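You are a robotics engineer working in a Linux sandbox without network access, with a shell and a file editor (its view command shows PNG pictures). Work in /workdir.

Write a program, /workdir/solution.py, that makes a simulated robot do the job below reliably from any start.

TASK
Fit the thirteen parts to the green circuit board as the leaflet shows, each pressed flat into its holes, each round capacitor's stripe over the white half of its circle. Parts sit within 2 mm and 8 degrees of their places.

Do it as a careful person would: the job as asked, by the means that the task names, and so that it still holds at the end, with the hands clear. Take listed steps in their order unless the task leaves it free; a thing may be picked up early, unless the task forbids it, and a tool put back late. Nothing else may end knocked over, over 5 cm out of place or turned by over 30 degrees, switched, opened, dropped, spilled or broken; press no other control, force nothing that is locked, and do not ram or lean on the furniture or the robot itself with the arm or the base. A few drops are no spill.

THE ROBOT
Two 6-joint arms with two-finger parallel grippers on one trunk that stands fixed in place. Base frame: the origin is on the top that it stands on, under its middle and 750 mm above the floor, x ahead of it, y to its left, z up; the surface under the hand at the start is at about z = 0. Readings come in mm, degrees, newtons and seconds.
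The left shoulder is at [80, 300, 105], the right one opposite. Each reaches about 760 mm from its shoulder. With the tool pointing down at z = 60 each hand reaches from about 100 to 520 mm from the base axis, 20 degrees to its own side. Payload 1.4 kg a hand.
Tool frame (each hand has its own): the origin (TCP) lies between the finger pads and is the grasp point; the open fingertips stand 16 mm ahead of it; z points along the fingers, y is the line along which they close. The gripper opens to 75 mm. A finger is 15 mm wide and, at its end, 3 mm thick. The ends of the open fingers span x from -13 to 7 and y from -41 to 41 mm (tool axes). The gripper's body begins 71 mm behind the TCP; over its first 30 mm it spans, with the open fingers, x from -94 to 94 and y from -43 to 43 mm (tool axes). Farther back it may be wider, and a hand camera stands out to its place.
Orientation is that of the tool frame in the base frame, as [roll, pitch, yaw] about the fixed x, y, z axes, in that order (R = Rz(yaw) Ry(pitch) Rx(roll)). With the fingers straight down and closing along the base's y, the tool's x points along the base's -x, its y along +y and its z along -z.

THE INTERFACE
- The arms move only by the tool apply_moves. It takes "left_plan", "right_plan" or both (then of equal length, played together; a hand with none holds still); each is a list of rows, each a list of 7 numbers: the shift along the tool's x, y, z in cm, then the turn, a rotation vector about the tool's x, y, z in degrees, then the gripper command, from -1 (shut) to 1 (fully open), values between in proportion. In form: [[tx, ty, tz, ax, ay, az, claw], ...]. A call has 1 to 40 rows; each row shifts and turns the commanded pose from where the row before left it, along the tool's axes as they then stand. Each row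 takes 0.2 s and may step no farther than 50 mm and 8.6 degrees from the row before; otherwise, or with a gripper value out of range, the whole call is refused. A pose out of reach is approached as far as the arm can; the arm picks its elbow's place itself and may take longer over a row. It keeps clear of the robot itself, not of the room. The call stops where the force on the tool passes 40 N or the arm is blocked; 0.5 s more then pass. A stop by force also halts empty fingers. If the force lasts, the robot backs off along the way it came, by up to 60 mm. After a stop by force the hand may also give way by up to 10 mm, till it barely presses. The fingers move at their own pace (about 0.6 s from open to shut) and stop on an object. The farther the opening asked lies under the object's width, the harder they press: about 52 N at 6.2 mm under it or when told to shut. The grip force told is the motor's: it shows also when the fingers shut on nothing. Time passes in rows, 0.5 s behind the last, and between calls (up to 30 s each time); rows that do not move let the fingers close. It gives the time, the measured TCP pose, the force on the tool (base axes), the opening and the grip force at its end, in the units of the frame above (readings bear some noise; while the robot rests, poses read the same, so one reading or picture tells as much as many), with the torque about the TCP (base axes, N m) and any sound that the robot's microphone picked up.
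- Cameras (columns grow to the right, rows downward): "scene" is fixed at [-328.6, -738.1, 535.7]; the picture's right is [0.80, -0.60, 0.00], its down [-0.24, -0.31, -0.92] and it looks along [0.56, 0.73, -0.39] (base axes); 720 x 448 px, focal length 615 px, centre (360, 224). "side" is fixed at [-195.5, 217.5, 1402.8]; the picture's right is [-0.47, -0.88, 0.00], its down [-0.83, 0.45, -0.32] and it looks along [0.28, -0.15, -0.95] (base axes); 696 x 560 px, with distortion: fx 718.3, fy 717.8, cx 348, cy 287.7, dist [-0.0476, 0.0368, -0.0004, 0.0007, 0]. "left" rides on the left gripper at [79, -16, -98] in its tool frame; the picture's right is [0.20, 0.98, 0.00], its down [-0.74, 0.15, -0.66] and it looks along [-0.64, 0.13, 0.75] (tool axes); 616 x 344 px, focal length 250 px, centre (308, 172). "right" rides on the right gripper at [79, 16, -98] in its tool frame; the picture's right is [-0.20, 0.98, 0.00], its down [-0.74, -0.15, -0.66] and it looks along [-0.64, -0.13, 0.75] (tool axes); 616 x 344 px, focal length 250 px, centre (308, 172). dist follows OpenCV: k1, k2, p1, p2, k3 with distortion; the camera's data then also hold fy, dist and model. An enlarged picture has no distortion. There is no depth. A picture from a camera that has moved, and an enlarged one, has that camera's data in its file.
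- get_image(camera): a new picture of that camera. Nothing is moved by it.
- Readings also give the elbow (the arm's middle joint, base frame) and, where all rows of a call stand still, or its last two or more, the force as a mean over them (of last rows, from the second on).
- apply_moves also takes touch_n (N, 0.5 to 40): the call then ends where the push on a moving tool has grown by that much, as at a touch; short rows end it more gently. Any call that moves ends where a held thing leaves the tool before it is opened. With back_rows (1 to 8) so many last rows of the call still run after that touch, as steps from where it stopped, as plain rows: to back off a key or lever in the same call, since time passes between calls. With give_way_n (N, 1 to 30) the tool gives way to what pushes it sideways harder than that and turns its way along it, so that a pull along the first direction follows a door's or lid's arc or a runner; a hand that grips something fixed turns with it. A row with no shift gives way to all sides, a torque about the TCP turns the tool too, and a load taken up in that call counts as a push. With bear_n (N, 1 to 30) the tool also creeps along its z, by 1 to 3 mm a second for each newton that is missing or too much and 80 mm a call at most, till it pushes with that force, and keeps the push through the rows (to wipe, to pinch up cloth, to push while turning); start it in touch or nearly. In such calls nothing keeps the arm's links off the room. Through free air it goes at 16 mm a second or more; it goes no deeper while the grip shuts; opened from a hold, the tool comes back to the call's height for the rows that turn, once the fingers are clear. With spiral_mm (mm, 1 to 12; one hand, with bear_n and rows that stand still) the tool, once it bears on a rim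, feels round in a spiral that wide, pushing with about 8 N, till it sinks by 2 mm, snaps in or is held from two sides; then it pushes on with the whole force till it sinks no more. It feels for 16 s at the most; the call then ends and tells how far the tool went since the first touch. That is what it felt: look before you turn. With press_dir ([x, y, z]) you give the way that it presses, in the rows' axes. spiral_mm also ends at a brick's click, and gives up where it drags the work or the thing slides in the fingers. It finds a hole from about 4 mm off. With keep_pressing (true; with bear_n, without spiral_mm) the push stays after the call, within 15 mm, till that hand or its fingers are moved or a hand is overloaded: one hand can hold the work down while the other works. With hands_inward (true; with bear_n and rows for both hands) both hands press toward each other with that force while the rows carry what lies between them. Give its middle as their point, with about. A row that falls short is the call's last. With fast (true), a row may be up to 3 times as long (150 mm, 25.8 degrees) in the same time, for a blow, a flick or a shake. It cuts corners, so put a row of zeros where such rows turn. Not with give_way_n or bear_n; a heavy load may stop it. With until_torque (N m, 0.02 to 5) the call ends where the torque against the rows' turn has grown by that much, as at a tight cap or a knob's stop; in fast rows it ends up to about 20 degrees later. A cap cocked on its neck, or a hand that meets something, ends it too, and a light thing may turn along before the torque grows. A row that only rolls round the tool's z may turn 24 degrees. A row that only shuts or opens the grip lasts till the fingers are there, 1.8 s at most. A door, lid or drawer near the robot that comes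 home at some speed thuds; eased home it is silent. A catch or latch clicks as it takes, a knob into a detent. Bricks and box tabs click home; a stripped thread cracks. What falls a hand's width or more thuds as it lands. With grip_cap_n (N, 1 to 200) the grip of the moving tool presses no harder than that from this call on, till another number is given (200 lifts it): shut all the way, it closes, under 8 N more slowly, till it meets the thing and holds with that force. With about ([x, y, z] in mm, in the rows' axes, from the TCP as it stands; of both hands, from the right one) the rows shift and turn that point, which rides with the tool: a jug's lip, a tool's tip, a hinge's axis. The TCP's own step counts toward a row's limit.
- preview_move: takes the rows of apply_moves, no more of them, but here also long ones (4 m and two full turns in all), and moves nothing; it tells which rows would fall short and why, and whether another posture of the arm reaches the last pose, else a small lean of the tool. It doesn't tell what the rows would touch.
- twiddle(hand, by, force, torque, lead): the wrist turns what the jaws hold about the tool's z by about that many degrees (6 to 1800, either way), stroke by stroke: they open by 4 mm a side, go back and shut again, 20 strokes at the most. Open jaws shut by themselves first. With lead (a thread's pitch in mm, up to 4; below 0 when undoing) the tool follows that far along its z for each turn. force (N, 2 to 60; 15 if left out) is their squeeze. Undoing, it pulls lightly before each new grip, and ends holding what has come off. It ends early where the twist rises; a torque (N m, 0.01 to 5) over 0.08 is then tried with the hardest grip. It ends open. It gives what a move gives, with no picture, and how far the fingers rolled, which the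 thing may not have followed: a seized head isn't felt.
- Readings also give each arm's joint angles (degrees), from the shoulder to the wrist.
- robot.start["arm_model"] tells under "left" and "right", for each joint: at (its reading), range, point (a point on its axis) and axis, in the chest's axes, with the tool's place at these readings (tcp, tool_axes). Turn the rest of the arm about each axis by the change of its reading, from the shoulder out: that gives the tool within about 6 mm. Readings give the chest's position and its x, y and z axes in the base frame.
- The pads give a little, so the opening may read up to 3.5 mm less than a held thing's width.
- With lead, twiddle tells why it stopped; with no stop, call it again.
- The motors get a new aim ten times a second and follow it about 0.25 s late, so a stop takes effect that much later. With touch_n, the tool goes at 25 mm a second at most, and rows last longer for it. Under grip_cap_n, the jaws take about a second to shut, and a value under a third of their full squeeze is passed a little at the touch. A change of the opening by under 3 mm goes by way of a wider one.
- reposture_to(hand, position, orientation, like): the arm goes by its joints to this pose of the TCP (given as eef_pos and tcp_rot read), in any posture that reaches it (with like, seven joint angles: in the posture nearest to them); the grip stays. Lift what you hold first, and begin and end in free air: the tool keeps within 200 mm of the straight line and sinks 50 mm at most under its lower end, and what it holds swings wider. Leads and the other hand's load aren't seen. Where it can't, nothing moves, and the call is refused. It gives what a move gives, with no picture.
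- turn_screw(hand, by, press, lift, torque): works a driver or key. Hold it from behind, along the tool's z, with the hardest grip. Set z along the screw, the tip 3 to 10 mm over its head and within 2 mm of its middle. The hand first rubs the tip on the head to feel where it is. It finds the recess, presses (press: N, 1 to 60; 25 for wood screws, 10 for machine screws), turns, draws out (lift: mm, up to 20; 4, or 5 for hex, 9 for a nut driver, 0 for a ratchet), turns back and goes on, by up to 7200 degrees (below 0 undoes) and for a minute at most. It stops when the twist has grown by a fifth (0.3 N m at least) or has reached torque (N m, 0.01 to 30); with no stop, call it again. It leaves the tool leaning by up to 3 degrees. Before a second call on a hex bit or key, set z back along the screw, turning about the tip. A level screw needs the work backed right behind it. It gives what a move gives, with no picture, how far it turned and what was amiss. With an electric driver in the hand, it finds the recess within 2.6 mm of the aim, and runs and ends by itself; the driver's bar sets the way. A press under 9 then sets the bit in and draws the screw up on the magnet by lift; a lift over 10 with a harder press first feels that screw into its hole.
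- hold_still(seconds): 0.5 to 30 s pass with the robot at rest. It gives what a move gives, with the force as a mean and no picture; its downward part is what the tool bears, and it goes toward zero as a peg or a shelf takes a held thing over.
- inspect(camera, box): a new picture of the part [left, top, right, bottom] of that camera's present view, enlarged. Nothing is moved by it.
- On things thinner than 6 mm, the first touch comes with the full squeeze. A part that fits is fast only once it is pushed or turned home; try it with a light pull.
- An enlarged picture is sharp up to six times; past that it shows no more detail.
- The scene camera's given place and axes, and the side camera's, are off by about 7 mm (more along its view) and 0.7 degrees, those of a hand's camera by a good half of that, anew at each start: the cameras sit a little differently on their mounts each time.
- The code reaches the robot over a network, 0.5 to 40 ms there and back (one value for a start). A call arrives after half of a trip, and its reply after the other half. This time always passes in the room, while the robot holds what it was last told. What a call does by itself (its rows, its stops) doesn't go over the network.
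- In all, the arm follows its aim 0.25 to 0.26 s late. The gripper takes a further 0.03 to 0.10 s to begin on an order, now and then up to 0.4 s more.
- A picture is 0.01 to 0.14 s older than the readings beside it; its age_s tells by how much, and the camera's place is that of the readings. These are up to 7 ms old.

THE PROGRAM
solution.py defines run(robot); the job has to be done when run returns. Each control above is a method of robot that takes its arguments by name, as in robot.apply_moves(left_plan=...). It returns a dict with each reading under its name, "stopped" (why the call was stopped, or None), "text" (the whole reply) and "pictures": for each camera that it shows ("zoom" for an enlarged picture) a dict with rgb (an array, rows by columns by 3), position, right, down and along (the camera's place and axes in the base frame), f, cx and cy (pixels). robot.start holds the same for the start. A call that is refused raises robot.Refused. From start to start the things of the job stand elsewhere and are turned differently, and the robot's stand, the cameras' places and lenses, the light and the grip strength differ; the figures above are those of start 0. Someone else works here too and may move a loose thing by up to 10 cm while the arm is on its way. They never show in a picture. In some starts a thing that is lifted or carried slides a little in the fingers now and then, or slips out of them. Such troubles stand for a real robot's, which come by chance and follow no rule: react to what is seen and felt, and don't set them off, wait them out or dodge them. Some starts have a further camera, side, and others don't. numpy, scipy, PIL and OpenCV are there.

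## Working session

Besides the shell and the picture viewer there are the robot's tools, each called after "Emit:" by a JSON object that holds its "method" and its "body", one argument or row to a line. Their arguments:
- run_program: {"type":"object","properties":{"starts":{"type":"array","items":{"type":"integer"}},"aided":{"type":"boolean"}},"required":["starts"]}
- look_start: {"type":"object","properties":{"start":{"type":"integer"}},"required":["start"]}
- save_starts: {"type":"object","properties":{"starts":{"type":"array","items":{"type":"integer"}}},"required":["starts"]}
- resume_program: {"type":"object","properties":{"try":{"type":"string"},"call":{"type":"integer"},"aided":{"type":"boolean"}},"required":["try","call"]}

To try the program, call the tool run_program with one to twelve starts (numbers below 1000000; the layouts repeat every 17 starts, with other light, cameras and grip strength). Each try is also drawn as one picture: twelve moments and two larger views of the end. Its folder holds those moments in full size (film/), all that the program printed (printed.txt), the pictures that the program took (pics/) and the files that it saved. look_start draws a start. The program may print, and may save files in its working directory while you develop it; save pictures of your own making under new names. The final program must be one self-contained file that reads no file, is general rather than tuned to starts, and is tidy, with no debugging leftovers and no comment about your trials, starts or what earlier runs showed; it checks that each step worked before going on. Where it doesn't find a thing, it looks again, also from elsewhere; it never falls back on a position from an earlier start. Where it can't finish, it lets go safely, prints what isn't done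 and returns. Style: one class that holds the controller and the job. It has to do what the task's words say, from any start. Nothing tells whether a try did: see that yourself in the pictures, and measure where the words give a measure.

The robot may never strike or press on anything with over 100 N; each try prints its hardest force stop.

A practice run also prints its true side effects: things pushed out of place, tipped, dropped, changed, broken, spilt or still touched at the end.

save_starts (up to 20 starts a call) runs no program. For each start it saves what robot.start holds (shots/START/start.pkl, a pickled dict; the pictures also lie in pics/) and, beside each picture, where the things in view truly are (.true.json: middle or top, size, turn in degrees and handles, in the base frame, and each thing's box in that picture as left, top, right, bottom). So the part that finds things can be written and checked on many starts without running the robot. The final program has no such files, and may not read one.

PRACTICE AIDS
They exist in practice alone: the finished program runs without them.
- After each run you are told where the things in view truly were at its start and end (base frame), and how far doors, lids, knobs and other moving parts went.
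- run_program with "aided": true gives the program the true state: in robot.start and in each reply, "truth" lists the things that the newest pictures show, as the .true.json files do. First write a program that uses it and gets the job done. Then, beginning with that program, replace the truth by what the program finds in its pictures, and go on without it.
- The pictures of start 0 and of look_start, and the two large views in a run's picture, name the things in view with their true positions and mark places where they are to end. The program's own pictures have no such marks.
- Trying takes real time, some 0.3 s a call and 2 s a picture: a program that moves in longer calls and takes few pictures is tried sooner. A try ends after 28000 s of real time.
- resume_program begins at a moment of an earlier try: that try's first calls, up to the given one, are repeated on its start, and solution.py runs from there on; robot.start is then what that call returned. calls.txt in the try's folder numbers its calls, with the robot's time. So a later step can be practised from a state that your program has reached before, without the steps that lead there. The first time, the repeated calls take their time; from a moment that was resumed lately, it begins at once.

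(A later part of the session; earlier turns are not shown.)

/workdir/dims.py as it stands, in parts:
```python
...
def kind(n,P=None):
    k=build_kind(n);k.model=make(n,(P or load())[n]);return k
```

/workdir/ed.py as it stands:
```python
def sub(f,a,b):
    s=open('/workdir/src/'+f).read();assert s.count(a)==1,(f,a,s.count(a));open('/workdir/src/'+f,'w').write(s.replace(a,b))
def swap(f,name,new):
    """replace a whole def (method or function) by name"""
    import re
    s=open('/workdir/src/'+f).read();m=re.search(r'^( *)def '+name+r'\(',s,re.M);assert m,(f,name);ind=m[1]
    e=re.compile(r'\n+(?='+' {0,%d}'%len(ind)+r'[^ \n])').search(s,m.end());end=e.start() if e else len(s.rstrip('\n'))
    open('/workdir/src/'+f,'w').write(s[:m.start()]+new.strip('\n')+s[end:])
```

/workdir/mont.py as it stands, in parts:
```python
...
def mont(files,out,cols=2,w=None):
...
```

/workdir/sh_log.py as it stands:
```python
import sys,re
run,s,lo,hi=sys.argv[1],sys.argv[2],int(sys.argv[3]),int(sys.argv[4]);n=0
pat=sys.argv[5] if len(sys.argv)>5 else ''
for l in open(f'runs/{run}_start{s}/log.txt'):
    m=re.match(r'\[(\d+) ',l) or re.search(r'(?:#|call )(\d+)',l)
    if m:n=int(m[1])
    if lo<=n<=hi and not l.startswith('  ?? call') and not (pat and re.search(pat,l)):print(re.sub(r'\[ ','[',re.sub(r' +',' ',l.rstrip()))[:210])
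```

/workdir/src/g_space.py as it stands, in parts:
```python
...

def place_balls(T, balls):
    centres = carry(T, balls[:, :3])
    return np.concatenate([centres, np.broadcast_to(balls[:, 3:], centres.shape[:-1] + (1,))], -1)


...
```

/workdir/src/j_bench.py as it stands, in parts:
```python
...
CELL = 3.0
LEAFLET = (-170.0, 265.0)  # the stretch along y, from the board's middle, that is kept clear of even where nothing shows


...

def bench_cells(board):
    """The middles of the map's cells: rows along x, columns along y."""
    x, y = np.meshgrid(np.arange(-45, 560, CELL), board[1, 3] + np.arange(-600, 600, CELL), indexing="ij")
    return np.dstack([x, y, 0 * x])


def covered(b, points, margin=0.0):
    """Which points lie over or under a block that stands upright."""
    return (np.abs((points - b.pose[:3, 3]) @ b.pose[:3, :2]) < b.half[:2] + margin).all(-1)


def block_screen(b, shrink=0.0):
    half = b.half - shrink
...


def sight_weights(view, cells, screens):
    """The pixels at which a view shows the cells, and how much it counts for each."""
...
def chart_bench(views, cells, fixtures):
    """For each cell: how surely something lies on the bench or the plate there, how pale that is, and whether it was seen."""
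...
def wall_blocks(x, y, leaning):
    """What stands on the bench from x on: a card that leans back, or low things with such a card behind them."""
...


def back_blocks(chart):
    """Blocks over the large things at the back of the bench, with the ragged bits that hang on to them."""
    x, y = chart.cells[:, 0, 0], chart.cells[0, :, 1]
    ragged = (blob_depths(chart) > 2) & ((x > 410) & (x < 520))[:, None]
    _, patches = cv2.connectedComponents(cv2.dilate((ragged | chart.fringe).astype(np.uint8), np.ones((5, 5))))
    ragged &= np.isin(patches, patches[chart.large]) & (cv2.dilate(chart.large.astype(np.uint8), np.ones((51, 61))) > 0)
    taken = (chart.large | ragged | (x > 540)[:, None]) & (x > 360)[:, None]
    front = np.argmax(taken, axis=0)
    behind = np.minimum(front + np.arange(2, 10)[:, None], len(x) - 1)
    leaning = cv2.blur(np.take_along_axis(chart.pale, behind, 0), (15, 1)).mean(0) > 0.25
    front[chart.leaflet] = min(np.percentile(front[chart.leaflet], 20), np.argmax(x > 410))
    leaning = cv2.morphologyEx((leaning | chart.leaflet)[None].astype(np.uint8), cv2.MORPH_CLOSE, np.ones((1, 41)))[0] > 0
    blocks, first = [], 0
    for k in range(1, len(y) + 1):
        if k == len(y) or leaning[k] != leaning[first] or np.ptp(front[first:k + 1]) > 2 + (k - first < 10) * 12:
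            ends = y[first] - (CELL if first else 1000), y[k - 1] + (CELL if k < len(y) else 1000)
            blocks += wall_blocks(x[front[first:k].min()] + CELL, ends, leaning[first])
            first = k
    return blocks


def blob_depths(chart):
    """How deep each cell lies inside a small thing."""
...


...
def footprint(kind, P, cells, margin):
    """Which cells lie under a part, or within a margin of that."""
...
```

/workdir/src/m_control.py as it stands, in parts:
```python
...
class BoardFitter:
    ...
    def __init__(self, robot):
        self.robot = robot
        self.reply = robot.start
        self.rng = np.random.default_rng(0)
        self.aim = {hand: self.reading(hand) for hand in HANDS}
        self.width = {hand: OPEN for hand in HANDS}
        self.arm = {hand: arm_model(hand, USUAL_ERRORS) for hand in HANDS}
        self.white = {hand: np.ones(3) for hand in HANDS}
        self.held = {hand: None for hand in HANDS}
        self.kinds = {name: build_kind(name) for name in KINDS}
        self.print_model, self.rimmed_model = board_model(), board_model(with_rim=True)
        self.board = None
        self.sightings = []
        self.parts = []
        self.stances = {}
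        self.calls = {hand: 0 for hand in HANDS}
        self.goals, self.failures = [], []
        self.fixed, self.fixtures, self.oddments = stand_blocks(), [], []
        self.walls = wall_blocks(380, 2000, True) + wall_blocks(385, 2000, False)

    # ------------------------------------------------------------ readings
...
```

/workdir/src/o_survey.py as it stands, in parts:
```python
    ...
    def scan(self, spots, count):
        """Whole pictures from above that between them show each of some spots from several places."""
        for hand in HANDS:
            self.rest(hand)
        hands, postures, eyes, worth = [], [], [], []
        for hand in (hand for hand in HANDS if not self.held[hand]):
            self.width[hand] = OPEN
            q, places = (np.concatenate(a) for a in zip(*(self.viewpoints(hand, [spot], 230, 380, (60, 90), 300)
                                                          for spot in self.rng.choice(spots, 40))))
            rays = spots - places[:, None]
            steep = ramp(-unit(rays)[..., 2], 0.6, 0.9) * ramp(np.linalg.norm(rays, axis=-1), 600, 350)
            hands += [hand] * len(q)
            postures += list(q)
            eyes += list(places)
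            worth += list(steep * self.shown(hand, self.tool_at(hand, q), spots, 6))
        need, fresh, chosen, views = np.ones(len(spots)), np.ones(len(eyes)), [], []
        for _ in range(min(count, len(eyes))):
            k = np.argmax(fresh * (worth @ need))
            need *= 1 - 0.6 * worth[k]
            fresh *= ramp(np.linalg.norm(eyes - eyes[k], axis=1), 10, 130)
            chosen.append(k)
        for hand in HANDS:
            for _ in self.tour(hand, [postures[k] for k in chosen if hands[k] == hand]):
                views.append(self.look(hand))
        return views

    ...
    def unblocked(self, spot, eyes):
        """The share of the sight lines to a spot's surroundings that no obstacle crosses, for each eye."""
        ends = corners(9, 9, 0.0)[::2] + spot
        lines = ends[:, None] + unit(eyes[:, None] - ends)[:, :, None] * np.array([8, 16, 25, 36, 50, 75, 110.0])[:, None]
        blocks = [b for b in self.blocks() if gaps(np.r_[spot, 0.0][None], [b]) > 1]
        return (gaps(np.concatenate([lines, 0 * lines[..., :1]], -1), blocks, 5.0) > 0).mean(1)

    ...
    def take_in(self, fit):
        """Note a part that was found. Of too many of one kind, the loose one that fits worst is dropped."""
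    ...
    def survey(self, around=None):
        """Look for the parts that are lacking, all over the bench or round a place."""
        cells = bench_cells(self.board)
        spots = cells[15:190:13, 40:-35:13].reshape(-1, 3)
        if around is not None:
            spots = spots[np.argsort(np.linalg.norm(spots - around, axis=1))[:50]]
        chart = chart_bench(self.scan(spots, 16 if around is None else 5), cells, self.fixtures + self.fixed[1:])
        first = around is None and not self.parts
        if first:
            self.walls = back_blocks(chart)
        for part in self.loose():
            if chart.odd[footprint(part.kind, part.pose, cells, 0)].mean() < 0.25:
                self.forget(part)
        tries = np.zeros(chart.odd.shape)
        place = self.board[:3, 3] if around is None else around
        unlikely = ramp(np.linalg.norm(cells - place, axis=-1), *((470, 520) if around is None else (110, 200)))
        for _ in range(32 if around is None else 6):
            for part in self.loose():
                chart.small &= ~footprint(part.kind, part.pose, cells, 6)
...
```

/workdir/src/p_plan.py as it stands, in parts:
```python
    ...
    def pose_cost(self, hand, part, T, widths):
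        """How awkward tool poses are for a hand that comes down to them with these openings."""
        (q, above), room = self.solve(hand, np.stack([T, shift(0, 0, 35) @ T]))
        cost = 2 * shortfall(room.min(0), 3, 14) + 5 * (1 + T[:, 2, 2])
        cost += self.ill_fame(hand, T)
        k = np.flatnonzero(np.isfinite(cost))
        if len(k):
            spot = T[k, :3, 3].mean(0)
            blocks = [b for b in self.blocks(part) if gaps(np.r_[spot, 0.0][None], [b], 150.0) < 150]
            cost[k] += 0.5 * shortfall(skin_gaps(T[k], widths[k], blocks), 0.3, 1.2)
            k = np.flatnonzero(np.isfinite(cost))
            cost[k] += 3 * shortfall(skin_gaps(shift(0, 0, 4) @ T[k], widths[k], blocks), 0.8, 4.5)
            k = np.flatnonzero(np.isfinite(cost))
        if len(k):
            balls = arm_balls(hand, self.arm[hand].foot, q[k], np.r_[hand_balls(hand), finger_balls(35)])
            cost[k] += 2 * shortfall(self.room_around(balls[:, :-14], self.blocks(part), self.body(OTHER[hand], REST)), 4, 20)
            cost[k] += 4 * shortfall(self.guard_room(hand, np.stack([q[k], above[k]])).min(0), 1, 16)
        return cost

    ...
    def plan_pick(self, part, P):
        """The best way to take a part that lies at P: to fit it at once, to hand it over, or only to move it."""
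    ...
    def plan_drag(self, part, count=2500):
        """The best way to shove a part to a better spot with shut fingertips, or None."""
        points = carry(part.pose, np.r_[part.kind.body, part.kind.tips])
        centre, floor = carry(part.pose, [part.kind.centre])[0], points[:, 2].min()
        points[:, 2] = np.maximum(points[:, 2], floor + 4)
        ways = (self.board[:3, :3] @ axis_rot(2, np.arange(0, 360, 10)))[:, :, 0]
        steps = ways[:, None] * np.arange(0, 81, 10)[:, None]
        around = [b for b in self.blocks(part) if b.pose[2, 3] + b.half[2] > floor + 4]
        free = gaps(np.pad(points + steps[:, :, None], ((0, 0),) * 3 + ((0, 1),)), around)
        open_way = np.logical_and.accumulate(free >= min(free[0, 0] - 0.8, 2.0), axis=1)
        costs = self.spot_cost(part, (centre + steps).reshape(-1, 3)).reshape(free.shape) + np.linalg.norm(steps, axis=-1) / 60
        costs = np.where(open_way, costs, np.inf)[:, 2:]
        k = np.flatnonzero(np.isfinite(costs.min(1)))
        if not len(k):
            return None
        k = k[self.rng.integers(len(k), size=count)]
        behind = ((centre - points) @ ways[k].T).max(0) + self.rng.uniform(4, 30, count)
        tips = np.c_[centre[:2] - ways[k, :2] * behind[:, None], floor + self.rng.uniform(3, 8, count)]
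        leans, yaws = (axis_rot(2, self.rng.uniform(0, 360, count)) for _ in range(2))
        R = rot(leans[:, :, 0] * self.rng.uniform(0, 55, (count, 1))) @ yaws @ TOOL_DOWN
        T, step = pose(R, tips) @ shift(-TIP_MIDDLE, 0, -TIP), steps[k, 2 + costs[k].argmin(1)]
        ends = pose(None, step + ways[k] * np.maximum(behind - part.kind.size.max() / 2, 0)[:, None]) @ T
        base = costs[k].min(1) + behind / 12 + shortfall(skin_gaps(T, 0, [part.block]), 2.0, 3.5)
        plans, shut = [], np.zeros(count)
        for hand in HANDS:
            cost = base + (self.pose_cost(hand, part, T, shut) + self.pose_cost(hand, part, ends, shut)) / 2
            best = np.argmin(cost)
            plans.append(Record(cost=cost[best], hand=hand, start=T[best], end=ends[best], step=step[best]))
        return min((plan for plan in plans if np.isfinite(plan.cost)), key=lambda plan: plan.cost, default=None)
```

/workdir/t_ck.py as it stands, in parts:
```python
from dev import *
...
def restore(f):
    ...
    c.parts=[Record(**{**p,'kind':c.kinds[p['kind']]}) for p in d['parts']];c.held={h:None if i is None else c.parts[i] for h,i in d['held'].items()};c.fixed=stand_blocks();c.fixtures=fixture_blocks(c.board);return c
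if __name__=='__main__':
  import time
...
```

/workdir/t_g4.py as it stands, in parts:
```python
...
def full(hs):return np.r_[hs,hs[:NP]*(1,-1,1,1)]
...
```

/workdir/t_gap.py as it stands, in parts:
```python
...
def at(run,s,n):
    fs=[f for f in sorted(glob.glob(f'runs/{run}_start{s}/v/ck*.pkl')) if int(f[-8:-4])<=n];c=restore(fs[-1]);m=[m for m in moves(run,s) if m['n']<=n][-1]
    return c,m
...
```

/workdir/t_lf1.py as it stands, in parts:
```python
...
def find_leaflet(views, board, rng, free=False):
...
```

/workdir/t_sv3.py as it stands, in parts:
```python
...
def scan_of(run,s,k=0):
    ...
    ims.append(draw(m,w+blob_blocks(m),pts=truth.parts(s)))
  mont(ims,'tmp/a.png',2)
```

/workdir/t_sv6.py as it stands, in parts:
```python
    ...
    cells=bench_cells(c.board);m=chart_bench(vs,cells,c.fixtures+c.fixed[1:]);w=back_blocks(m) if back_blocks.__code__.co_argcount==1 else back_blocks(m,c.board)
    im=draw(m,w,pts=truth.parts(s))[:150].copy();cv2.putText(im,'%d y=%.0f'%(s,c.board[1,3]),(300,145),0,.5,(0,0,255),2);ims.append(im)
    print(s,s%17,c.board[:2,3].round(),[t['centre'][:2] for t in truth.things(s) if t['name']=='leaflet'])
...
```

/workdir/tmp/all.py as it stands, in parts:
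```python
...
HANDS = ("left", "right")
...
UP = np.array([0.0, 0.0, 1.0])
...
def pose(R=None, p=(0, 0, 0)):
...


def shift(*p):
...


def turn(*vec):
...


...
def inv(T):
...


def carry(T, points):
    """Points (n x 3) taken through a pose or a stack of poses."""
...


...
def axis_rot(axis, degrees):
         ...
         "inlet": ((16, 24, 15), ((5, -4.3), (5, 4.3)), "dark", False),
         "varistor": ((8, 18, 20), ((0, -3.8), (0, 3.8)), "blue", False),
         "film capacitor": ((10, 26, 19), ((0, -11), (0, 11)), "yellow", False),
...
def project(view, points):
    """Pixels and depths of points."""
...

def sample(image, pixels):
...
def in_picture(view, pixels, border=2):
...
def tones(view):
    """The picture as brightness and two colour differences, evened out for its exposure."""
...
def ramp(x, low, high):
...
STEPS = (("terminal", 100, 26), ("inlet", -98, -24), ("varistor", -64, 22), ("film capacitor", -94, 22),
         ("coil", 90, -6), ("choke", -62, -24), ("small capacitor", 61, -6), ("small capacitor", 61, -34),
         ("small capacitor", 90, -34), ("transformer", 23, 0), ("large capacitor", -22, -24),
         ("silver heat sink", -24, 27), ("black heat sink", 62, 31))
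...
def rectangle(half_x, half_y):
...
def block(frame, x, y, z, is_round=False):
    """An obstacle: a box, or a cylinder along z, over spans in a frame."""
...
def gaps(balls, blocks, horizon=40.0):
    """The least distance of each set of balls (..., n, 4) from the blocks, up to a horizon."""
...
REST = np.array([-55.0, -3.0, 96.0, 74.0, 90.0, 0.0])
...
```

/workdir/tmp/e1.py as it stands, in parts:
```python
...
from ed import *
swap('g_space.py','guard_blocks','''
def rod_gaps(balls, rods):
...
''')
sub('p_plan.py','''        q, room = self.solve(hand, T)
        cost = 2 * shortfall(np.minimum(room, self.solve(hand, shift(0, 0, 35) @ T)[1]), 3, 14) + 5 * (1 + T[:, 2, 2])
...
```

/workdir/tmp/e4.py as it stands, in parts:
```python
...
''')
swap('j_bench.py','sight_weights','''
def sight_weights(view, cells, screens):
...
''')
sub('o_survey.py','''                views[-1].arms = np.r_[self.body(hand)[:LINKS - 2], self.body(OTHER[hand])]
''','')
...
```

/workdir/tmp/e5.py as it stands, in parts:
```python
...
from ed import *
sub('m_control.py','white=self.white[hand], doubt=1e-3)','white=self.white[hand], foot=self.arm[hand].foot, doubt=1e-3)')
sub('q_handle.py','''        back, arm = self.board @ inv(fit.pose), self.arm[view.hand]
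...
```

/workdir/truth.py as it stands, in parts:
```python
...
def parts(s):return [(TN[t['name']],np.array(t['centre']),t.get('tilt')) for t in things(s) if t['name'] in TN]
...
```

```bash
cd /workdir; export OMP_NUM_THREADS=1; python3 - <<'E'
from ed import *
sub('j_bench.py','''LEAFLET = (-170.0, 265.0)  # the stretch along y, from the board's middle, that is kept clear of even where nothing shows
''','''LEAFLET_HALF, LEAFLET_LEAN = 210.0, 28.0
''')
sub('j_bench.py','''def bench_cells(board):''','''def find_leaflet(views, board, rng):
    """A block over the leaflet, a card that leans back behind the board: where its blank rim stands out best in some views."""
    rim = np.array([(0, y, 0, 0, 0, 1) for y in np.linspace(-200, 200, 21)]
                   + [(0, side * LEAFLET_HALF, z, 0, -side, 0) for side in (-1, 1) for z in np.linspace(10, 160, 11)])
    whites = [np.log(cv2.blur(view.rgb.min(-1), (3, 3)) + np.float32(8)) for view in views]
    place = np.array([board[0, 3] + 125, board[1, 3], 0])
    for spread, inset, count in (((28, 90, 7), 6.0, 6000), ((6, 9, 1.5), 4.0, 600), ((2, 3, 0.5), 2.5, 300)):
        places = place + rng.uniform(-1, 1, (count, 3)) * spread
        frames = pose(axis_rot(2, places[:, 2]) @ axis_rot(1, LEAFLET_LEAN), places * (1, 1, 0))
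        sides, contrast = [carry(frames, rim[:, :3] + way * inset * rim[:, 3:]) for way in (1, -1)], np.zeros(count)
        for view, white in zip(views, whites):
            (inner, depth), (outer, _) = (project(view, points) for points in sides)
            shown = in_picture(view, inner) & in_picture(view, outer) & (depth > 60) & (depth < 550)
            contrast += (np.clip(sample(white, inner) - sample(white, outer), -0.25, 0.25) * shown).sum(1)
        place, frame = places[np.argmax(contrast)], frames[np.argmax(contrast)]
    margin = 3 + 40 * ramp(contrast.max(), 20, 8)
    return block(frame, (-margin, 300), LEAFLET_HALF + margin, (0, 302))


def bench_cells(board):''')
swap('j_bench.py','chart_bench','''def chart_bench(views, cells, fixtures, leaflet):
    """For each cell: how surely something lies on the bench or the plate there, and whether that is a large or a small thing."""
    on_plate = covered(fixtures[0], cells) | covered(fixtures[1], cells)
    points = cells + UP * (3 + 14 * on_plate[..., None])
    screens = [block_screen(b) for b in fixtures + [leaflet]]
    odd, total = np.zeros((2, *on_plate.shape))
    for view in views:
        pixels, weight = sight_weights(view, points, screens)
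        slopes = np.sqrt(sum((cv2.Sobel(tones(view), cv2.CV_32F, *d, scale=0.125) ** 2).sum(-1) for d in ((1, 0), (0, 1))))
        rough, shade = sample(cv2.blur(slopes, (3, 3)), pixels), sample(tones(view), pixels)
        light, tint = shade[..., 0], shade[..., 1:] / shade[..., :1]
        for floor in (on_plate, ~on_plate):
            usual = floor & (weight > 0) & (cells[..., 0] < 380) & (rough < 0.02)
            if usual.sum() > 150:
                change, level = tint - np.median(tint[usual], axis=0), light / np.median(light[usual])
                pale = ramp(level, 1.05, 1.15) * ramp(change[..., 1], 0.015, 0.035)
                signs = ramp(np.linalg.norm(change, axis=-1), 0.04, 0.08), ramp(rough / light, 0.02, 0.04), ramp(level, 0.72, 0.6)
                odd += weight * floor * np.maximum.reduce([*signs, pale])
                total += weight * floor
    open_air = gaps(np.pad(points, ((0, 0), (0, 0), (0, 1)))[:, :, None], [leaflet]) > 2
    odd = cv2.GaussianBlur(open_air * (odd + 0.02) / (total + 0.02), (0, 0), 0.7)
    seen = total > 0.03
    core = (cv2.blur(ramp(odd, 0.4, 0.7) * (seen | (cells[..., 0] > 385)), (21, 21)) > 0.96).astype(np.uint8)
    large, fringe = (cv2.dilate(core, np.ones((size, size))) > 0 for size in (21, 25))
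    _, patches, sizes, _ = cv2.connectedComponentsWithStats((odd <= 0.5).astype(np.uint8), connectivity=4)
    solid = (odd > 0.5) | (sizes[patches, cv2.CC_STAT_AREA] < 170)
    return Record(cells=cells, odd=odd, large=large, fringe=fringe, small=solid & seen & ~fringe)''')
swap('j_bench.py','wall_blocks','''def wall_blocks(x, y, depth=110.0):
    """Low things that stand on the bench from x on, and a card that leans back at some depth behind their front."""
    return [block(shift(x, 0, 0), (0, 300), y, (0, 106)), block(shift(x + depth, 0, 0) @ turn(0, 18, 0), (0, 300), y, (0, 300))]''')
swap('j_bench.py','back_blocks','''def back_blocks(chart):
    """Blocks over the large things at the back of the bench, with the ragged bits that hang on to them."""
    x, y = chart.cells[:, 0, 0], chart.cells[0, :, 1]
    ragged = (blob_depths(chart) > 2) & ((x > 410) & (x < 520))[:, None]
    _, patches = cv2.connectedComponents(cv2.dilate((ragged | chart.fringe).astype(np.uint8), np.ones((5, 5))))
    ragged &= np.isin(patches, patches[chart.large]) & (cv2.dilate(chart.large.astype(np.uint8), np.ones((51, 61))) > 0)
    front = np.argmax((chart.large | ragged | (x > 540)[:, None]) & (x > 360)[:, None], axis=0)
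    blocks, first = [], 0
    for k in range(1, len(y) + 1):
        if k == len(y) or np.ptp(front[first:k + 1]) > 2 + (k - first < 10) * 12:
            ends = y[first] - (CELL if first else 1000), y[k - 1] + (CELL if k < len(y) else 1000)
            blocks += wall_blocks(x[front[first:k].min()] + CELL, ends)
            first = k
    return blocks''')
sub('m_control.py','''        self.walls = wall_blocks(380, 2000, True) + wall_blocks(385, 2000, False)
''','''        self.walls, self.leaflet = wall_blocks(385, 2000, -5), None
''')
sub('o_survey.py','''        chart = chart_bench(self.scan(spots, 16 if around is None else 5), cells, self.fixtures + self.fixed[1:])
        first = around is None and not self.parts
        if first:
            self.walls = back_blocks(chart)
''','''        views, first = self.scan(spots, 16 if around is None else 5), not self.leaflet
        self.leaflet = self.leaflet or find_leaflet(views, self.board, self.rng)
        chart = chart_bench(views, cells, self.fixtures + self.fixed[1:], self.leaflet)
        if first:
            self.walls = [self.leaflet, *back_blocks(chart)]
''')
sub('o_survey.py','''        if first:
            self.walls = back_blocks(chart)
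            self.oddments''','''        if first:
            self.walls = [self.leaflet, *back_blocks(chart)]
            self.oddments''')
E
cat > t_sv7.py <<'E'
from t_ck import *
import truth
from t_sv3 import scan_of
def draw(m,blocks,S=1.7,pts=()):
    im=np.dstack([m.odd,m.odd*~m.small,m.odd])*255*np.where(m.large,.5,1)[...,None];im=cv2.resize(im[::-1,::-1].astype(np.uint8),None,fx=S,fy=S)
    px=lambda p:(((m.cells[-1,-1,:2]-p[:,:2])/CELL+.5)*S)[:,::-1].round().astype(np.int32)
    for b in blocks:
        cv2.polylines(im,[px(carry(b.pose,np.c_[rectangle(*b.half[:2]),np.full(4,-b.half[2])]))],True,(0,255,0) if b.half[2]>100 else (255,128,0),1)
    for n,p,_ in pts:cv2.circle(im,tuple(px(p[None])[0].tolist()),int(9*S),(0,0,255) if 'silver' in n else (0,160,160),1)
    return im
def remap(run,s):
    c,vs=scan_of(run,s);L=find_leaflet(vs,c.board,c.rng)
    cells=bench_cells(c.board);m=chart_bench(vs,cells,c.fixtures+c.fixed[1:],L);return c,L,m
if __name__=='__main__':
  ims=[]
  for a in sys.argv[1:]:
    run,s=a.split(':');s=int(s);c,L,m=remap(run,s);w=[L]+back_blocks(m)
    im=draw(m,w,pts=truth.parts(s))[:150].copy();cv2.putText(im,'%d y=%.0f'%(s,c.board[1,3]),(300,145),0,.5,(0,0,255),2);ims.append(im)
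  mont(ims,'tmp/a.png',2)
E
python3 t_sv7.py 029:80 029:81 029:82 029:83 029:84 029:176 029:177 029:181 027:62 027:53 027:55 027:59 027:51 027:52
```

```text
(no output)
```

View /workdir/tmp/a.png

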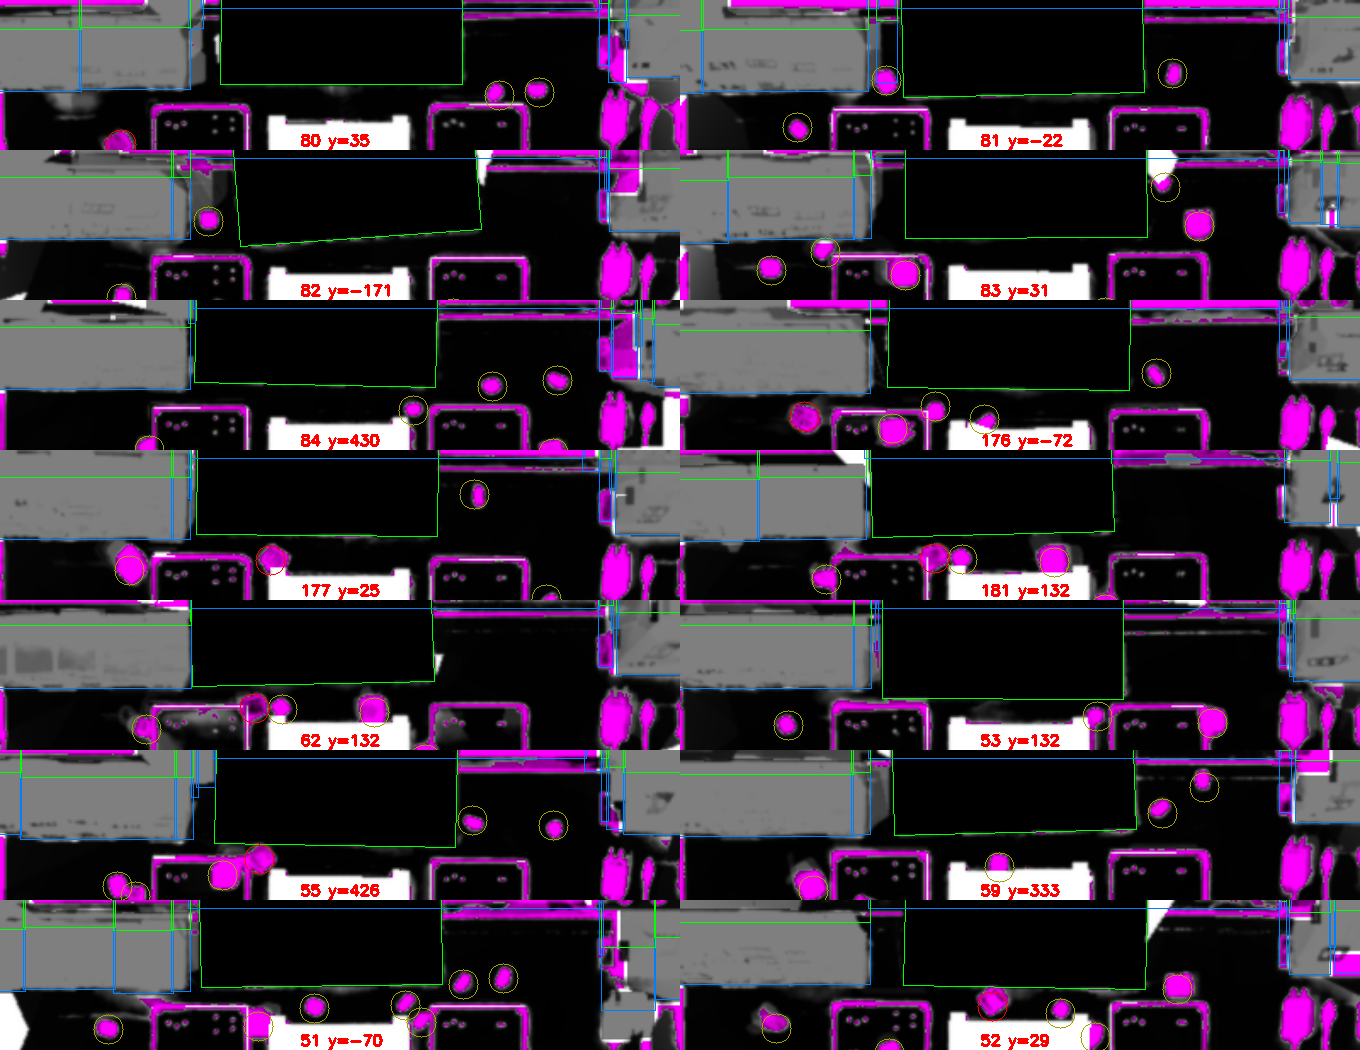

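```bash
cd /workdir; export OMP_NUM_THREADS=1; python3 - <<'E'
from ed import *
sub('o_survey.py','''            hands += [hand] * len(q)
''','''            if self.leaflet:
                lines = spots[:, None] - rays[:, :, None] * np.array([[0.05], [0.15], [0.3], [0.5]])
                steep *= gaps(as_balls(lines), [self.leaflet], 1.0) > 0
            hands += [hand] * len(q)
''')
sub('g_space.py','''def place_balls(T, balls):''','''def as_balls(points):
    return np.concatenate([points, np.zeros_like(points[..., :1])], -1)


def place_balls(T, balls):''')
sub('j_bench.py','gaps(np.pad(points, ((0, 0), (0, 0), (0, 1)))[:, :, None], [leaflet])','gaps(as_balls(points)[:, :, None], [leaflet])')
sub('o_survey.py','gaps(np.r_[spot, 0.0][None], [b]) > 1','gaps(as_balls(spot[None]), [b]) > 1')
sub('o_survey.py','gaps(np.concatenate([lines, 0 * lines[..., :1]], -1), blocks, 5.0)','gaps(as_balls(lines), blocks, 5.0)')
sub('p_plan.py','gaps(np.r_[spot, 0.0][None], [b], 150.0)','gaps(as_balls(spot[None]), [b], 150.0)')
sub('p_plan.py','gaps(np.pad(points + steps[:, :, None], ((0, 0),) * 3 + ((0, 1),)), around)','gaps(as_balls(points + steps[:, :, None]), around)')
E
cat > t_pl3.py <<'E'
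from t_sv7 import *
import time
def ready(run,s):
    _,L,m=remap(run,s)
    fs=sorted(glob.glob(f'runs/{run}_start{s}/v/ck*.pkl'));c=restore(fs[1])
    for p in c.parts:m.small&=~footprint(p.kind,p.pose,m.cells,6)
    c.leaflet=L;c.walls=[L]+back_blocks(m)
    for h in HANDS:put(c,h,REST)
    if s==82:
        k=c.kinds['varistor'];P=shift(437,59,0)@turn(0,0,-84)@k.rests[np.argmin(np.abs(k.rests[:,2,0]-1))];P[:2,3]+=(437,59)-carry(P,[k.centre])[0][:2];c.take_in(Record(kind=k,quality=1,pose=P));c.oddments=[]
    return c
if __name__=='__main__':
  for a in sys.argv[1:]:
    run,s=a.split(':');s=int(s);c=ready(run,s);print('==',s,s%17,'board',c.board[:3,3],'leaflet y',c.leaflet.pose[1,3].round(),len(c.parts))
    for p in c.parts:
        p.slot=next(shift(u,v,0) for n,u,v in STEPS if n==p.kind.name);t=time.time();r=c.plan_pick(p,p.pose)
        if not r or r.cost>=19:
            d=None if r and r.cost<24 else c.plan_drag(p)
            print('  ',p.kind.name,carry(p.pose,[p.kind.centre])[0].round(),'uv',carry(inv(c.board)@p.pose,[p.kind.centre])[0].round()[:2],p.pose[2,:3],r and (r.hand,round(float(r.cost),1)),'drag',d and (d.hand,round(float(d.cost),1),d.step.round()),flush=True)
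E
(python3 t_pl3.py 029:80 029:81 029:82 029:83 029:84 029:175 029:176 029:177 > tmp/o1 2>&1 &  python3 t_pl3.py 029:179 029:181 027:51 027:52 027:53 027:54 027:55 027:59 027:61 > tmp/o2 2>&1; wait); cat tmp/o1 tmp/o2
```

```text
== 80 12 board [277.6   34.91  21.76] leaflet y 31.0 13
== 81 13 board [270.93 -22.36  21.87] leaflet y -26.0 12
   silver heat sink [156. 262.   9.] uv [-284. -115.] [0.44 0.9  0.  ] None drag None
== 82 14 board [ 275.16 -171.31   21.74] leaflet y -195.0 13
   varistor [437.  59.   4.] uv [-231.  161.] [1. 0. 0.] None drag ('left', 14.9, array([13., 15.,  0.]))
== 83 15 board [279.54  30.92  21.69] leaflet y 19.0 13
   terminal [ 502. -223.    4.] uv [256. 221.] [-1.    0.01 -0.01] None drag ('right', 11.3, array([ 15., -13.,   0.]))
   inlet [383. 378.   7.] uv [-346.  106.] [ 1.  0. -0.] None drag ('left', 8.8, array([-9., 49.,  0.]))
== 84 16 board [275.37 429.58  22.  ] leaflet y 469.0 13
   film capacitor [294. 767.  11.] uv [-337.   20.] [ 0.76 -0.28 -0.59] None drag ('left', 18.5, array([20.,  0.,  0.]))
== 175 5 board [278.21 174.49  21.94] leaflet y 178.0 12
== 176 6 board [268.83 -71.55  22.14] leaflet y -54.0 13
   small capacitor [ 111. -229.    7.] uv [ 157. -158.] [-0.04 -1.    0.01] None drag ('right', 10.5, array([-28.,  75.,   0.]))
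   film capacitor [29. 69.  5.] uv [-141. -239.] [-1.    0.   -0.01] None drag None
== 177 7 board [273.95  24.53  21.87] leaflet y 63.0 13
   varistor [ 37. 163.   4.] uv [-137. -238.] [ 1.    0.02 -0.01] None drag ('left', 5.2, array([ 69., -41.,   0.]))
== 179 9 board [282.83  36.83  21.78] leaflet y 24.0 12
== 181 11 board [277.87 131.65  21.92] leaflet y 183.0 13
   silver heat sink [370. 283.  10.] uv [-151.   93.] [-0.49  0.87 -0.  ] None drag ('left', 11.4, array([-10.,  17.,   0.]))
== 51 0 board [277.61 -70.06  21.83] leaflet y -37.0 13
   film capacitor [ 98. 154.   6.] uv [-224. -180.] [ 1.   -0.   -0.03] None drag ('right', 4.5, array([-61., -35.,   0.]))
== 52 1 board [282.38  28.51  21.88] leaflet y 17.0 13
== 53 2 board [275.51 131.92  22.13] leaflet y 161.0 13
== 54 3 board [275.39 132.38  21.86] leaflet y 132.0 13
   terminal [325. -21.   4.] uv [154.  49.] [-1.   -0.02 -0.04] None drag ('right', 9.9, array([-20.,  -0.,   0.]))
== 55 4 board [271.13 426.28  22.4 ] leaflet y 431.0 13
   film capacitor [319. 816.   6.] uv [-390.   45.] [-1.  0. -0.] ('left', 19.8) drag None
== 59 8 board [283.07 332.69  21.88] leaflet y 345.0 12
   varistor [361. 369.   3.] uv [-36.  78.] [ 1.   -0.01 -0.  ] None drag ('left', 6.6, array([ 21., -56.,   0.]))
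== 61 10 board [271.27 176.52  22.05] leaflet y 223.0 13
```

```bash
cd /workdir; export OMP_NUM_THREADS=1; python3 t_sum.py 027 57; python3 sh_log.py 029 176 1325 1640 'fit|land|trail|across|board|press|seat|lookouts|examine.*nothing' | head -70; cat src/i_grasps.py
```

```text
57 end rss 215 3206s cpu 254 | terminal@155:PHI.**m inlet@428:PI.m varistor@480:PHI.**m film@547:GeGeVeGePH!H!HI.**m coil@735:PHsI.**m choke@804:PI.**m small@855:PDePHsI.**m small@962:GeG#!G!G!G!G!G!G!G!G!GeVeeeeGeGeG!!FAIL small@1104:G!G!G!GeGeVeGeP!GePDePHsI.**m transformer@1309:P#!s#!eP#!s##!eP!eP!eP#!s#!eVeP#!s#!!FAIL large@1479:PsI.**!^^I.**m inlet@1572:m!m silver@1621:PHI.**m black@1692:GeVeeeGeGeVeeGeVeGeVeGePHI.**m inlet@1992:m!m small@2036:PHsI.**m transformer@2125:eVeP#!s#!eVeP#!s##!eP!eP!eP#!s#!eVeP#!s#!!FAIL large@2358:
10 NoWay no free way for the arm 
10 Trouble the arm was stopped 
6 NoWay the has the fingers 
4 Missing the is stuck 
3 Trouble the fingers did not get to their place 
3 Trouble the arm fell short 
2 Trouble the board's print doesn't show 
1 NoWay the arm was stopped 
[1325 1282s cpu 71] FAILED varistor
[1325 1282s cpu 71] ========= film capacitor
[1325 1282s cpu 71] drag right cost 13.0 from [29. 69. 5.] step [-20. -0. 0.] lean 42
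 dragged to [10. 68. 5.]
[1343 1317s cpu 72] examine [10. 68. 5.] film capacitor [9. 73. 7.] up [1. 0. -0.] sup 0.73 col 0.98 score 256 lead 30.8
 TROUBLE Missing no hand can take the film capacitor @ ['advance', 'take', 'take']
[1349 1324s cpu 73] examine [9. 71. 7.] film capacitor [9. 74. 5.] up [1. -0. -0.] sup 0.80 col 0.98 score 278 lead 32.8
 TROUBLE Missing no hand can take the film capacitor @ ['advance', 'take', 'take']
[1355 1329s cpu 74] examine [9. 72. 5.] film capacitor [8. 73. 4.] up [1. 0. -0.01] sup 0.76 col 0.98 score 264 lead 33.7
 TROUBLE Missing no hand can take the film capacitor @ ['advance', 'take', 'take']
[1361 1335s cpu 75] examine [7. 71. 4.] film capacitor [8. 74. 5.] up [-1. -0.01 -0. ] sup 0.73 col 0.98 score 258 lead 34.7
 TROUBLE Missing no hand can take the film capacitor @ ['advance', 'take', 'take']
[1368 1341s cpu 76] examine [8. 71. 5.] film capacitor [9. 74. 5.] up [-1. -0.01 0.01] sup 0.74 col 0.98 score 256 lead 35.3
 TROUBLE Missing no hand can take the film capacitor @ ['advance', 'take', 'take']
[1374 1347s cpu 76] examine [9. 72. 5.] film capacitor [8. 74. 5.] up [-1. 0. -0.] sup 0.75 col 0.98 score 257 lead 33.4
 TROUBLE Missing no hand can take the film capacitor @ ['advance', 'take', 'take']
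[1380 1353s cpu 77] examine [8. 72. 5.] film capacitor [9. 74. 6.] up [1. 0. -0.01] sup 0.76 col 0.98 score 266 lead 31.2
[1380 1353s cpu 78] drag right cost 15.3 from [8. 72. 6.] step [-20. -4. 0.] lean 47
 dragged to [-12. 68. 6.]
[1399 1395s cpu 78] examine [-12. 68. 6.] film capacitor [-13. 76. 6.] up [1. -0. -0.01] sup 0.77 col 0.98 score 260 lead 27.1
 TROUBLE Missing no hand can take the film capacitor @ ['advance', 'take', 'take']
[1405 1407s cpu 81] examine [-14. 74. 6.] film capacitor [-13. 77. 7.] up [1. 0. -0.01] sup 0.74 col 0.98 score 258 lead 23.3
 TROUBLE Missing no hand can take the film capacitor @ ['advance', 'take', 'take']
[1412 1415s cpu 83] examine [-14. 75. 7.] film capacitor [-13. 77. 6.] up [-1. -0. -0.02] sup 0.71 col 0.97 score 244 lead 24.6
 TROUBLE Missing no hand can take the film capacitor @ ['advance', 'take', 'take']
[1418 1421s cpu 84] examine [-14. 75. 5.] film capacitor [-14. 77. 6.] up [1. 0.01 -0. ] sup 0.71 col 0.97 score 243 lead 23.6
 TROUBLE Missing no hand can take the film capacitor @ ['advance', 'take', 'take']
[1424 1429s cpu 86] examine [-14. 75. 6.] film capacitor [-14. 77. 6.] up [1. 0.01 -0.01] sup 0.71 col 0.98 score 240 lead 29.0
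 TROUBLE Missing no hand can take the film capacitor @ ['advance', 'take', 'take']
[1430 1438s cpu 87] examine [-14. 75. 6.] film capacitor [-13. 76. 6.] up [1. 0. 0.] sup 0.71 col 0.98 score 242 lead 23.2
[1430 1438s cpu 88] drag left cost 9.0 from [-14. 74. 6.] step [75. 28. 0.] lean 38
 dragged to [61. 101. 6.]
[1449 1469s cpu 90] examine [61. 101. 6.] film capacitor [59. 116. 6.] up [-1. -0. 0.01] sup 0.79 col 0.97 score 269 lead 32.5
 plan left cost 8.2 at [59. 114. 6.] up [-1. -0. 0.01] tip [3.7 0. 8.1] lean 10 open 40
[1449 1469s cpu 90] pick
 grasp opening 24.9 of 26.0 force 57
[1457 1479s cpu 91] hand_over left cost 4.0 taken tip [-0. -2.2 10.7] z [0. 0.17 -0.98]
 grasp opening 22.0 of 26.0 force 0
 TROUBLE Missing the right fingers missed the film capacitor @ ['advance', 'bring', 'bring', 'hand_over', 'hand_over', 'grasp', 'grasp']
[1477 1508s cpu 91] hand_over left cost 3.9 taken tip [-0. -2.2 10.7] z [0. 0.17 -0.98]
 grasp opening 22.0 of 26.0 force 0
 TROUBLE Missing the right fingers missed the film capacitor @ ['advance', 'bring', 'bring', 'hand_over', 'hand_over', 'grasp', 'grasp']
[1499 1542s cpu 92] hand_over left cost 4.1 taken tip [-0. 2.2 10.7] z [0. -0.17 -0.98]
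 grasp opening 9.0 of 10.0 force 57
[1517 1568s cpu 94] insert right tip [-0.1 2. 10.4] z [-0.01 -0.19 -0.98]
 line_up calls 8 miss 0.39 way 4.2 bias [-0.15 0.1 -0.21 -0.07 -0.18 -0.16]
 !! call 1539 heard snap
[1543 1606s cpu 95] measure
[1552 1617s cpu 95] FAILED film capacitor
[1552 1617s cpu 95] ========= terminal
[1552 1617s cpu 95] measure
[1560 1632s cpu 97] measure
[1566 1636s cpu 97] measure
[1572 1640s cpu 97] measure
[1578 1644s cpu 97] measure
[1585 1649s cpu 98] measure
[1591 1654s cpu 98] measure
[1597 1659s cpu 98] measure
[1603 1664s cpu 98] measure
[1609 1671s cpu 98] measure
[1616 1676s cpu 98] measure
[1622 1681s cpu 98] measure
[1628 1685s cpu 99] measure
[1634 1690s cpu 99] measure
[1640 1696s cpu 99] FAILED terminal
[1640 1696s cpu 99] ========= inlet
[1640 1696s cpu 99] measure


# ---------------------------------------------------------------- grasps, as tool poses in a part's frame

TIP = FINGER[0, 0]
TIP_MIDDLE = FINGER[0, 1:3].mean()


def grasp_width(kind, G):
    return np.full(G.shape[:-2], kind.size[0]) if kind.round else kind.size[np.argmax(np.abs(G[..., :3, 1]), -1)]


def grasps(kind, P, lean):
    """The grasps of a part at the pose P in which the tool leans by so many degrees at most."""
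    up = P[2, :3]
    azimuths = np.degrees(np.arctan2(up[1], up[0])) + np.arange(0, 360, 15) if kind.round else np.arange(0, 360, 90)
    R = (axis_rot(2, azimuths - 90)[:, None] @ TOOL_DOWN @ axis_rot(1, np.arange(-180, 180, 10))).reshape(-1, 3, 3)
    R = R[(R[:, :, 2] @ up < -np.cos(np.radians(lean))) & (np.abs(R[:, :, 1] @ up) < (0.3 if kind.round else 0.55))]
    k, side, depth = (a.ravel() for a in np.meshgrid(np.arange(len(R)), np.arange(-14, 15, 2.0), (7, 8.5, 10, 11.5, 13, 16, 20)))
    near = ((kind.body - kind.centre) @ R)[..., 2].min(1)
    G = pose(R[k], kind.centre + np.einsum("nij,nj->ni", R[k], np.c_[side - TIP_MIDDLE, 0 * side, near[k] + depth - TIP]))
    return G[(np.abs(G[:, 2, 2]) < 0.7) | (np.abs(side) <= 4 + depth * np.abs(G[:, 2, 0]))]


def pad_cover(kind, G):
    """The area (mm2) by which a finger's pad lies on the part, and how far that area's middle is off the part's axis."""
    steps = (np.arange(12) + 0.5) / 12
    across = unit(np.cross(G[:, :3, 1], UP))
    breadth = np.full(len(G), 5.0) if kind.round else np.abs(across) @ kind.size
    a, z = (m.ravel() for m in np.meshgrid(steps - 0.5, steps * kind.size[2]))
    spots = (across * breadth[:, None])[:, None] * a[:, None] + UP * z[:, None]
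    x, _, z = np.moveaxis((spots - G[:, None, :3, 3]) @ G[:, :3, :3], -1, 0)
    inside = np.minimum.reduce([TIP - z, z + 8, FINGER[0, 2] - x, (x - np.interp(-z, -FINGER[:, 0], FINGER[:, 1])) * 0.7])
    under = ramp(inside, -0.5, 2.0)
    return under.mean(1) * breadth * kind.size[2] * (2 if kind.round else 1), under @ a * breadth / np.maximum(under.sum(1), 1e-6)


def shortfall(value, least, good):
    """A cost that is 0 from a good value on, 1 at the least value and endless below it."""
    return np.where(value < least, np.inf, ramp(value, good, least) ** 2)


def hold_cost(kind, G):
    """How poorly grasps hold a part."""
    area, off = np.concatenate([pad_cover(kind, some) for some in batches(G, 500)], axis=1)
    volume = kind.size.prod()
    return 3 * shortfall(area, max(16, volume / 700), 12 * volume ** (1 / 3) - 90) + (off / (1.5 if kind.round else 7)) ** 2


def squared(kind, grip):
    """A part's pose in the tool frame once the pads have centred it and laid themselves flat on it."""
    R = grip[:3, :3]
    normal = unit(R[:, :2] @ R[1, :2]) if kind.round else R[:, np.argmax(np.abs(R[1]))]
    centre = carry(grip, [kind.centre])[0]
    R = rot(np.degrees(np.arcsin(np.cross(normal * np.sign(normal[1]), (0, 1, 0))))) @ R
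    return pose(R, centre * (1, 0, 1) - R @ kind.centre)


def part_block(kind, T):
    half = kind.size / 2
    return block(T, half[0], half[1], (0, kind.size[2]), kind.round)


def skin_gaps(T, widths, blocks):
    """How far the fingers, at each pose and opening, stay from the blocks."""
    least, widths = np.empty(len(T)), np.round(widths + np.zeros(len(T)))
    for width in np.unique(widths):
        least[widths == width] = np.concatenate([gaps(place_balls(some, finger_skin(width)), blocks, 12.0) for some in batches(T[widths == width], 500)])
    return least


def hand_gaps(one, one_width, two, two_width, D):
    """The gap between two grippers' fingers and that between their bodies, with the second at poses D in the first's frame."""
    least = []
    for width, other, T in ((one_width, two_width, D), (two_width, one_width, inv(D))):
        pack, skin = finger_screen(round(float(width))), finger_skin(round(float(other)))
        points = carry(T, skin[skin[:, 2] > -25, :3]).reshape(-1, 3).T.astype(np.float32)
        heights = [(planes[:, :3] @ points + planes[:, 3:]).max(0) for planes in np.split(pack.planes, pack.first[1:])]
        least.append(np.min(heights, axis=0).reshape(len(D), -1).min(1))
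    rear = [finger_balls(width)[finger_balls(width)[:, 2] < -30] for width in (one_width, two_width)]
    bodies = ball_gaps(np.r_[hand_balls(one), rear[0]], place_balls(D, np.r_[hand_balls(two), rear[1]]))
    return np.minimum(*least), bodies


def roomiest(widths, room):
    """The widest of some openings that leaves the fingers enough room, or else the most."""
    return float(widths[np.argmax(np.minimum(room, 5.5) + 0.01 * widths)])


def varied(G, cost, count):
    """The cheapest grasps that differ from each other by more than a small shift along the fingers."""
    order, chosen = np.argsort(cost)[:np.isfinite(cost).sum()], []
    while len(order) and len(chosen) < count:
        chosen.append(order[0])
        apart = carry(inv(G[order[0]]), G[order, :3, 3]) / (1.0, 1.0, 4.0)
        order = order[(np.linalg.norm(apart, axis=1) > 1.5) | (angle_between(G[order], G[order[0]]) > 12)]
    return np.array(chosen, int)


def unrolled(kind, P, former):
    """The turn about its own axis that takes a round part's frame from P back to its former roll."""
    return turn(0, 0, rotvec(inv(P) @ former)[2] * kind.round)


def seating(kind, seat, P, eye, unsure):
    """How a held part that is pushed against its seat stands there; its distance from the eye is unsure by so much."""
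    E = inv(seat) @ P
    ray = unit(E[:3, 3] - (inv(seat) @ eye)[:3, 3])
    moved = carry(E, kind.tips) - kind.tips + np.linspace(-unsure, unsure, 41)[:, None, None] * ray
    stray, height = np.linalg.norm(moved[..., :2].mean(1), axis=-1), moved[..., 2].mean(1)
    tilt = np.degrees(np.arccos(min(E[2, 2], 1.0)))
    return Record(entered=((stray < 0.9) & (height < 3.6)).any(), deep=((stray < 0.9) & (height < 2.0)).any(),
                  home=(stray < 0.9).any() and (height < 0.8).all() and tilt < 4)


def sits_well(found):
    """Whether a part that has this pose against its seat is flat on the board and straight in its place."""
    turned = rotvec(found)
    return np.hypot(*found[:2, 3]) < 1.5 and found[2, 3] < 1.2 and np.hypot(*turned[:2]) < 4.5 and abs(turned[2]) < 5.5
```

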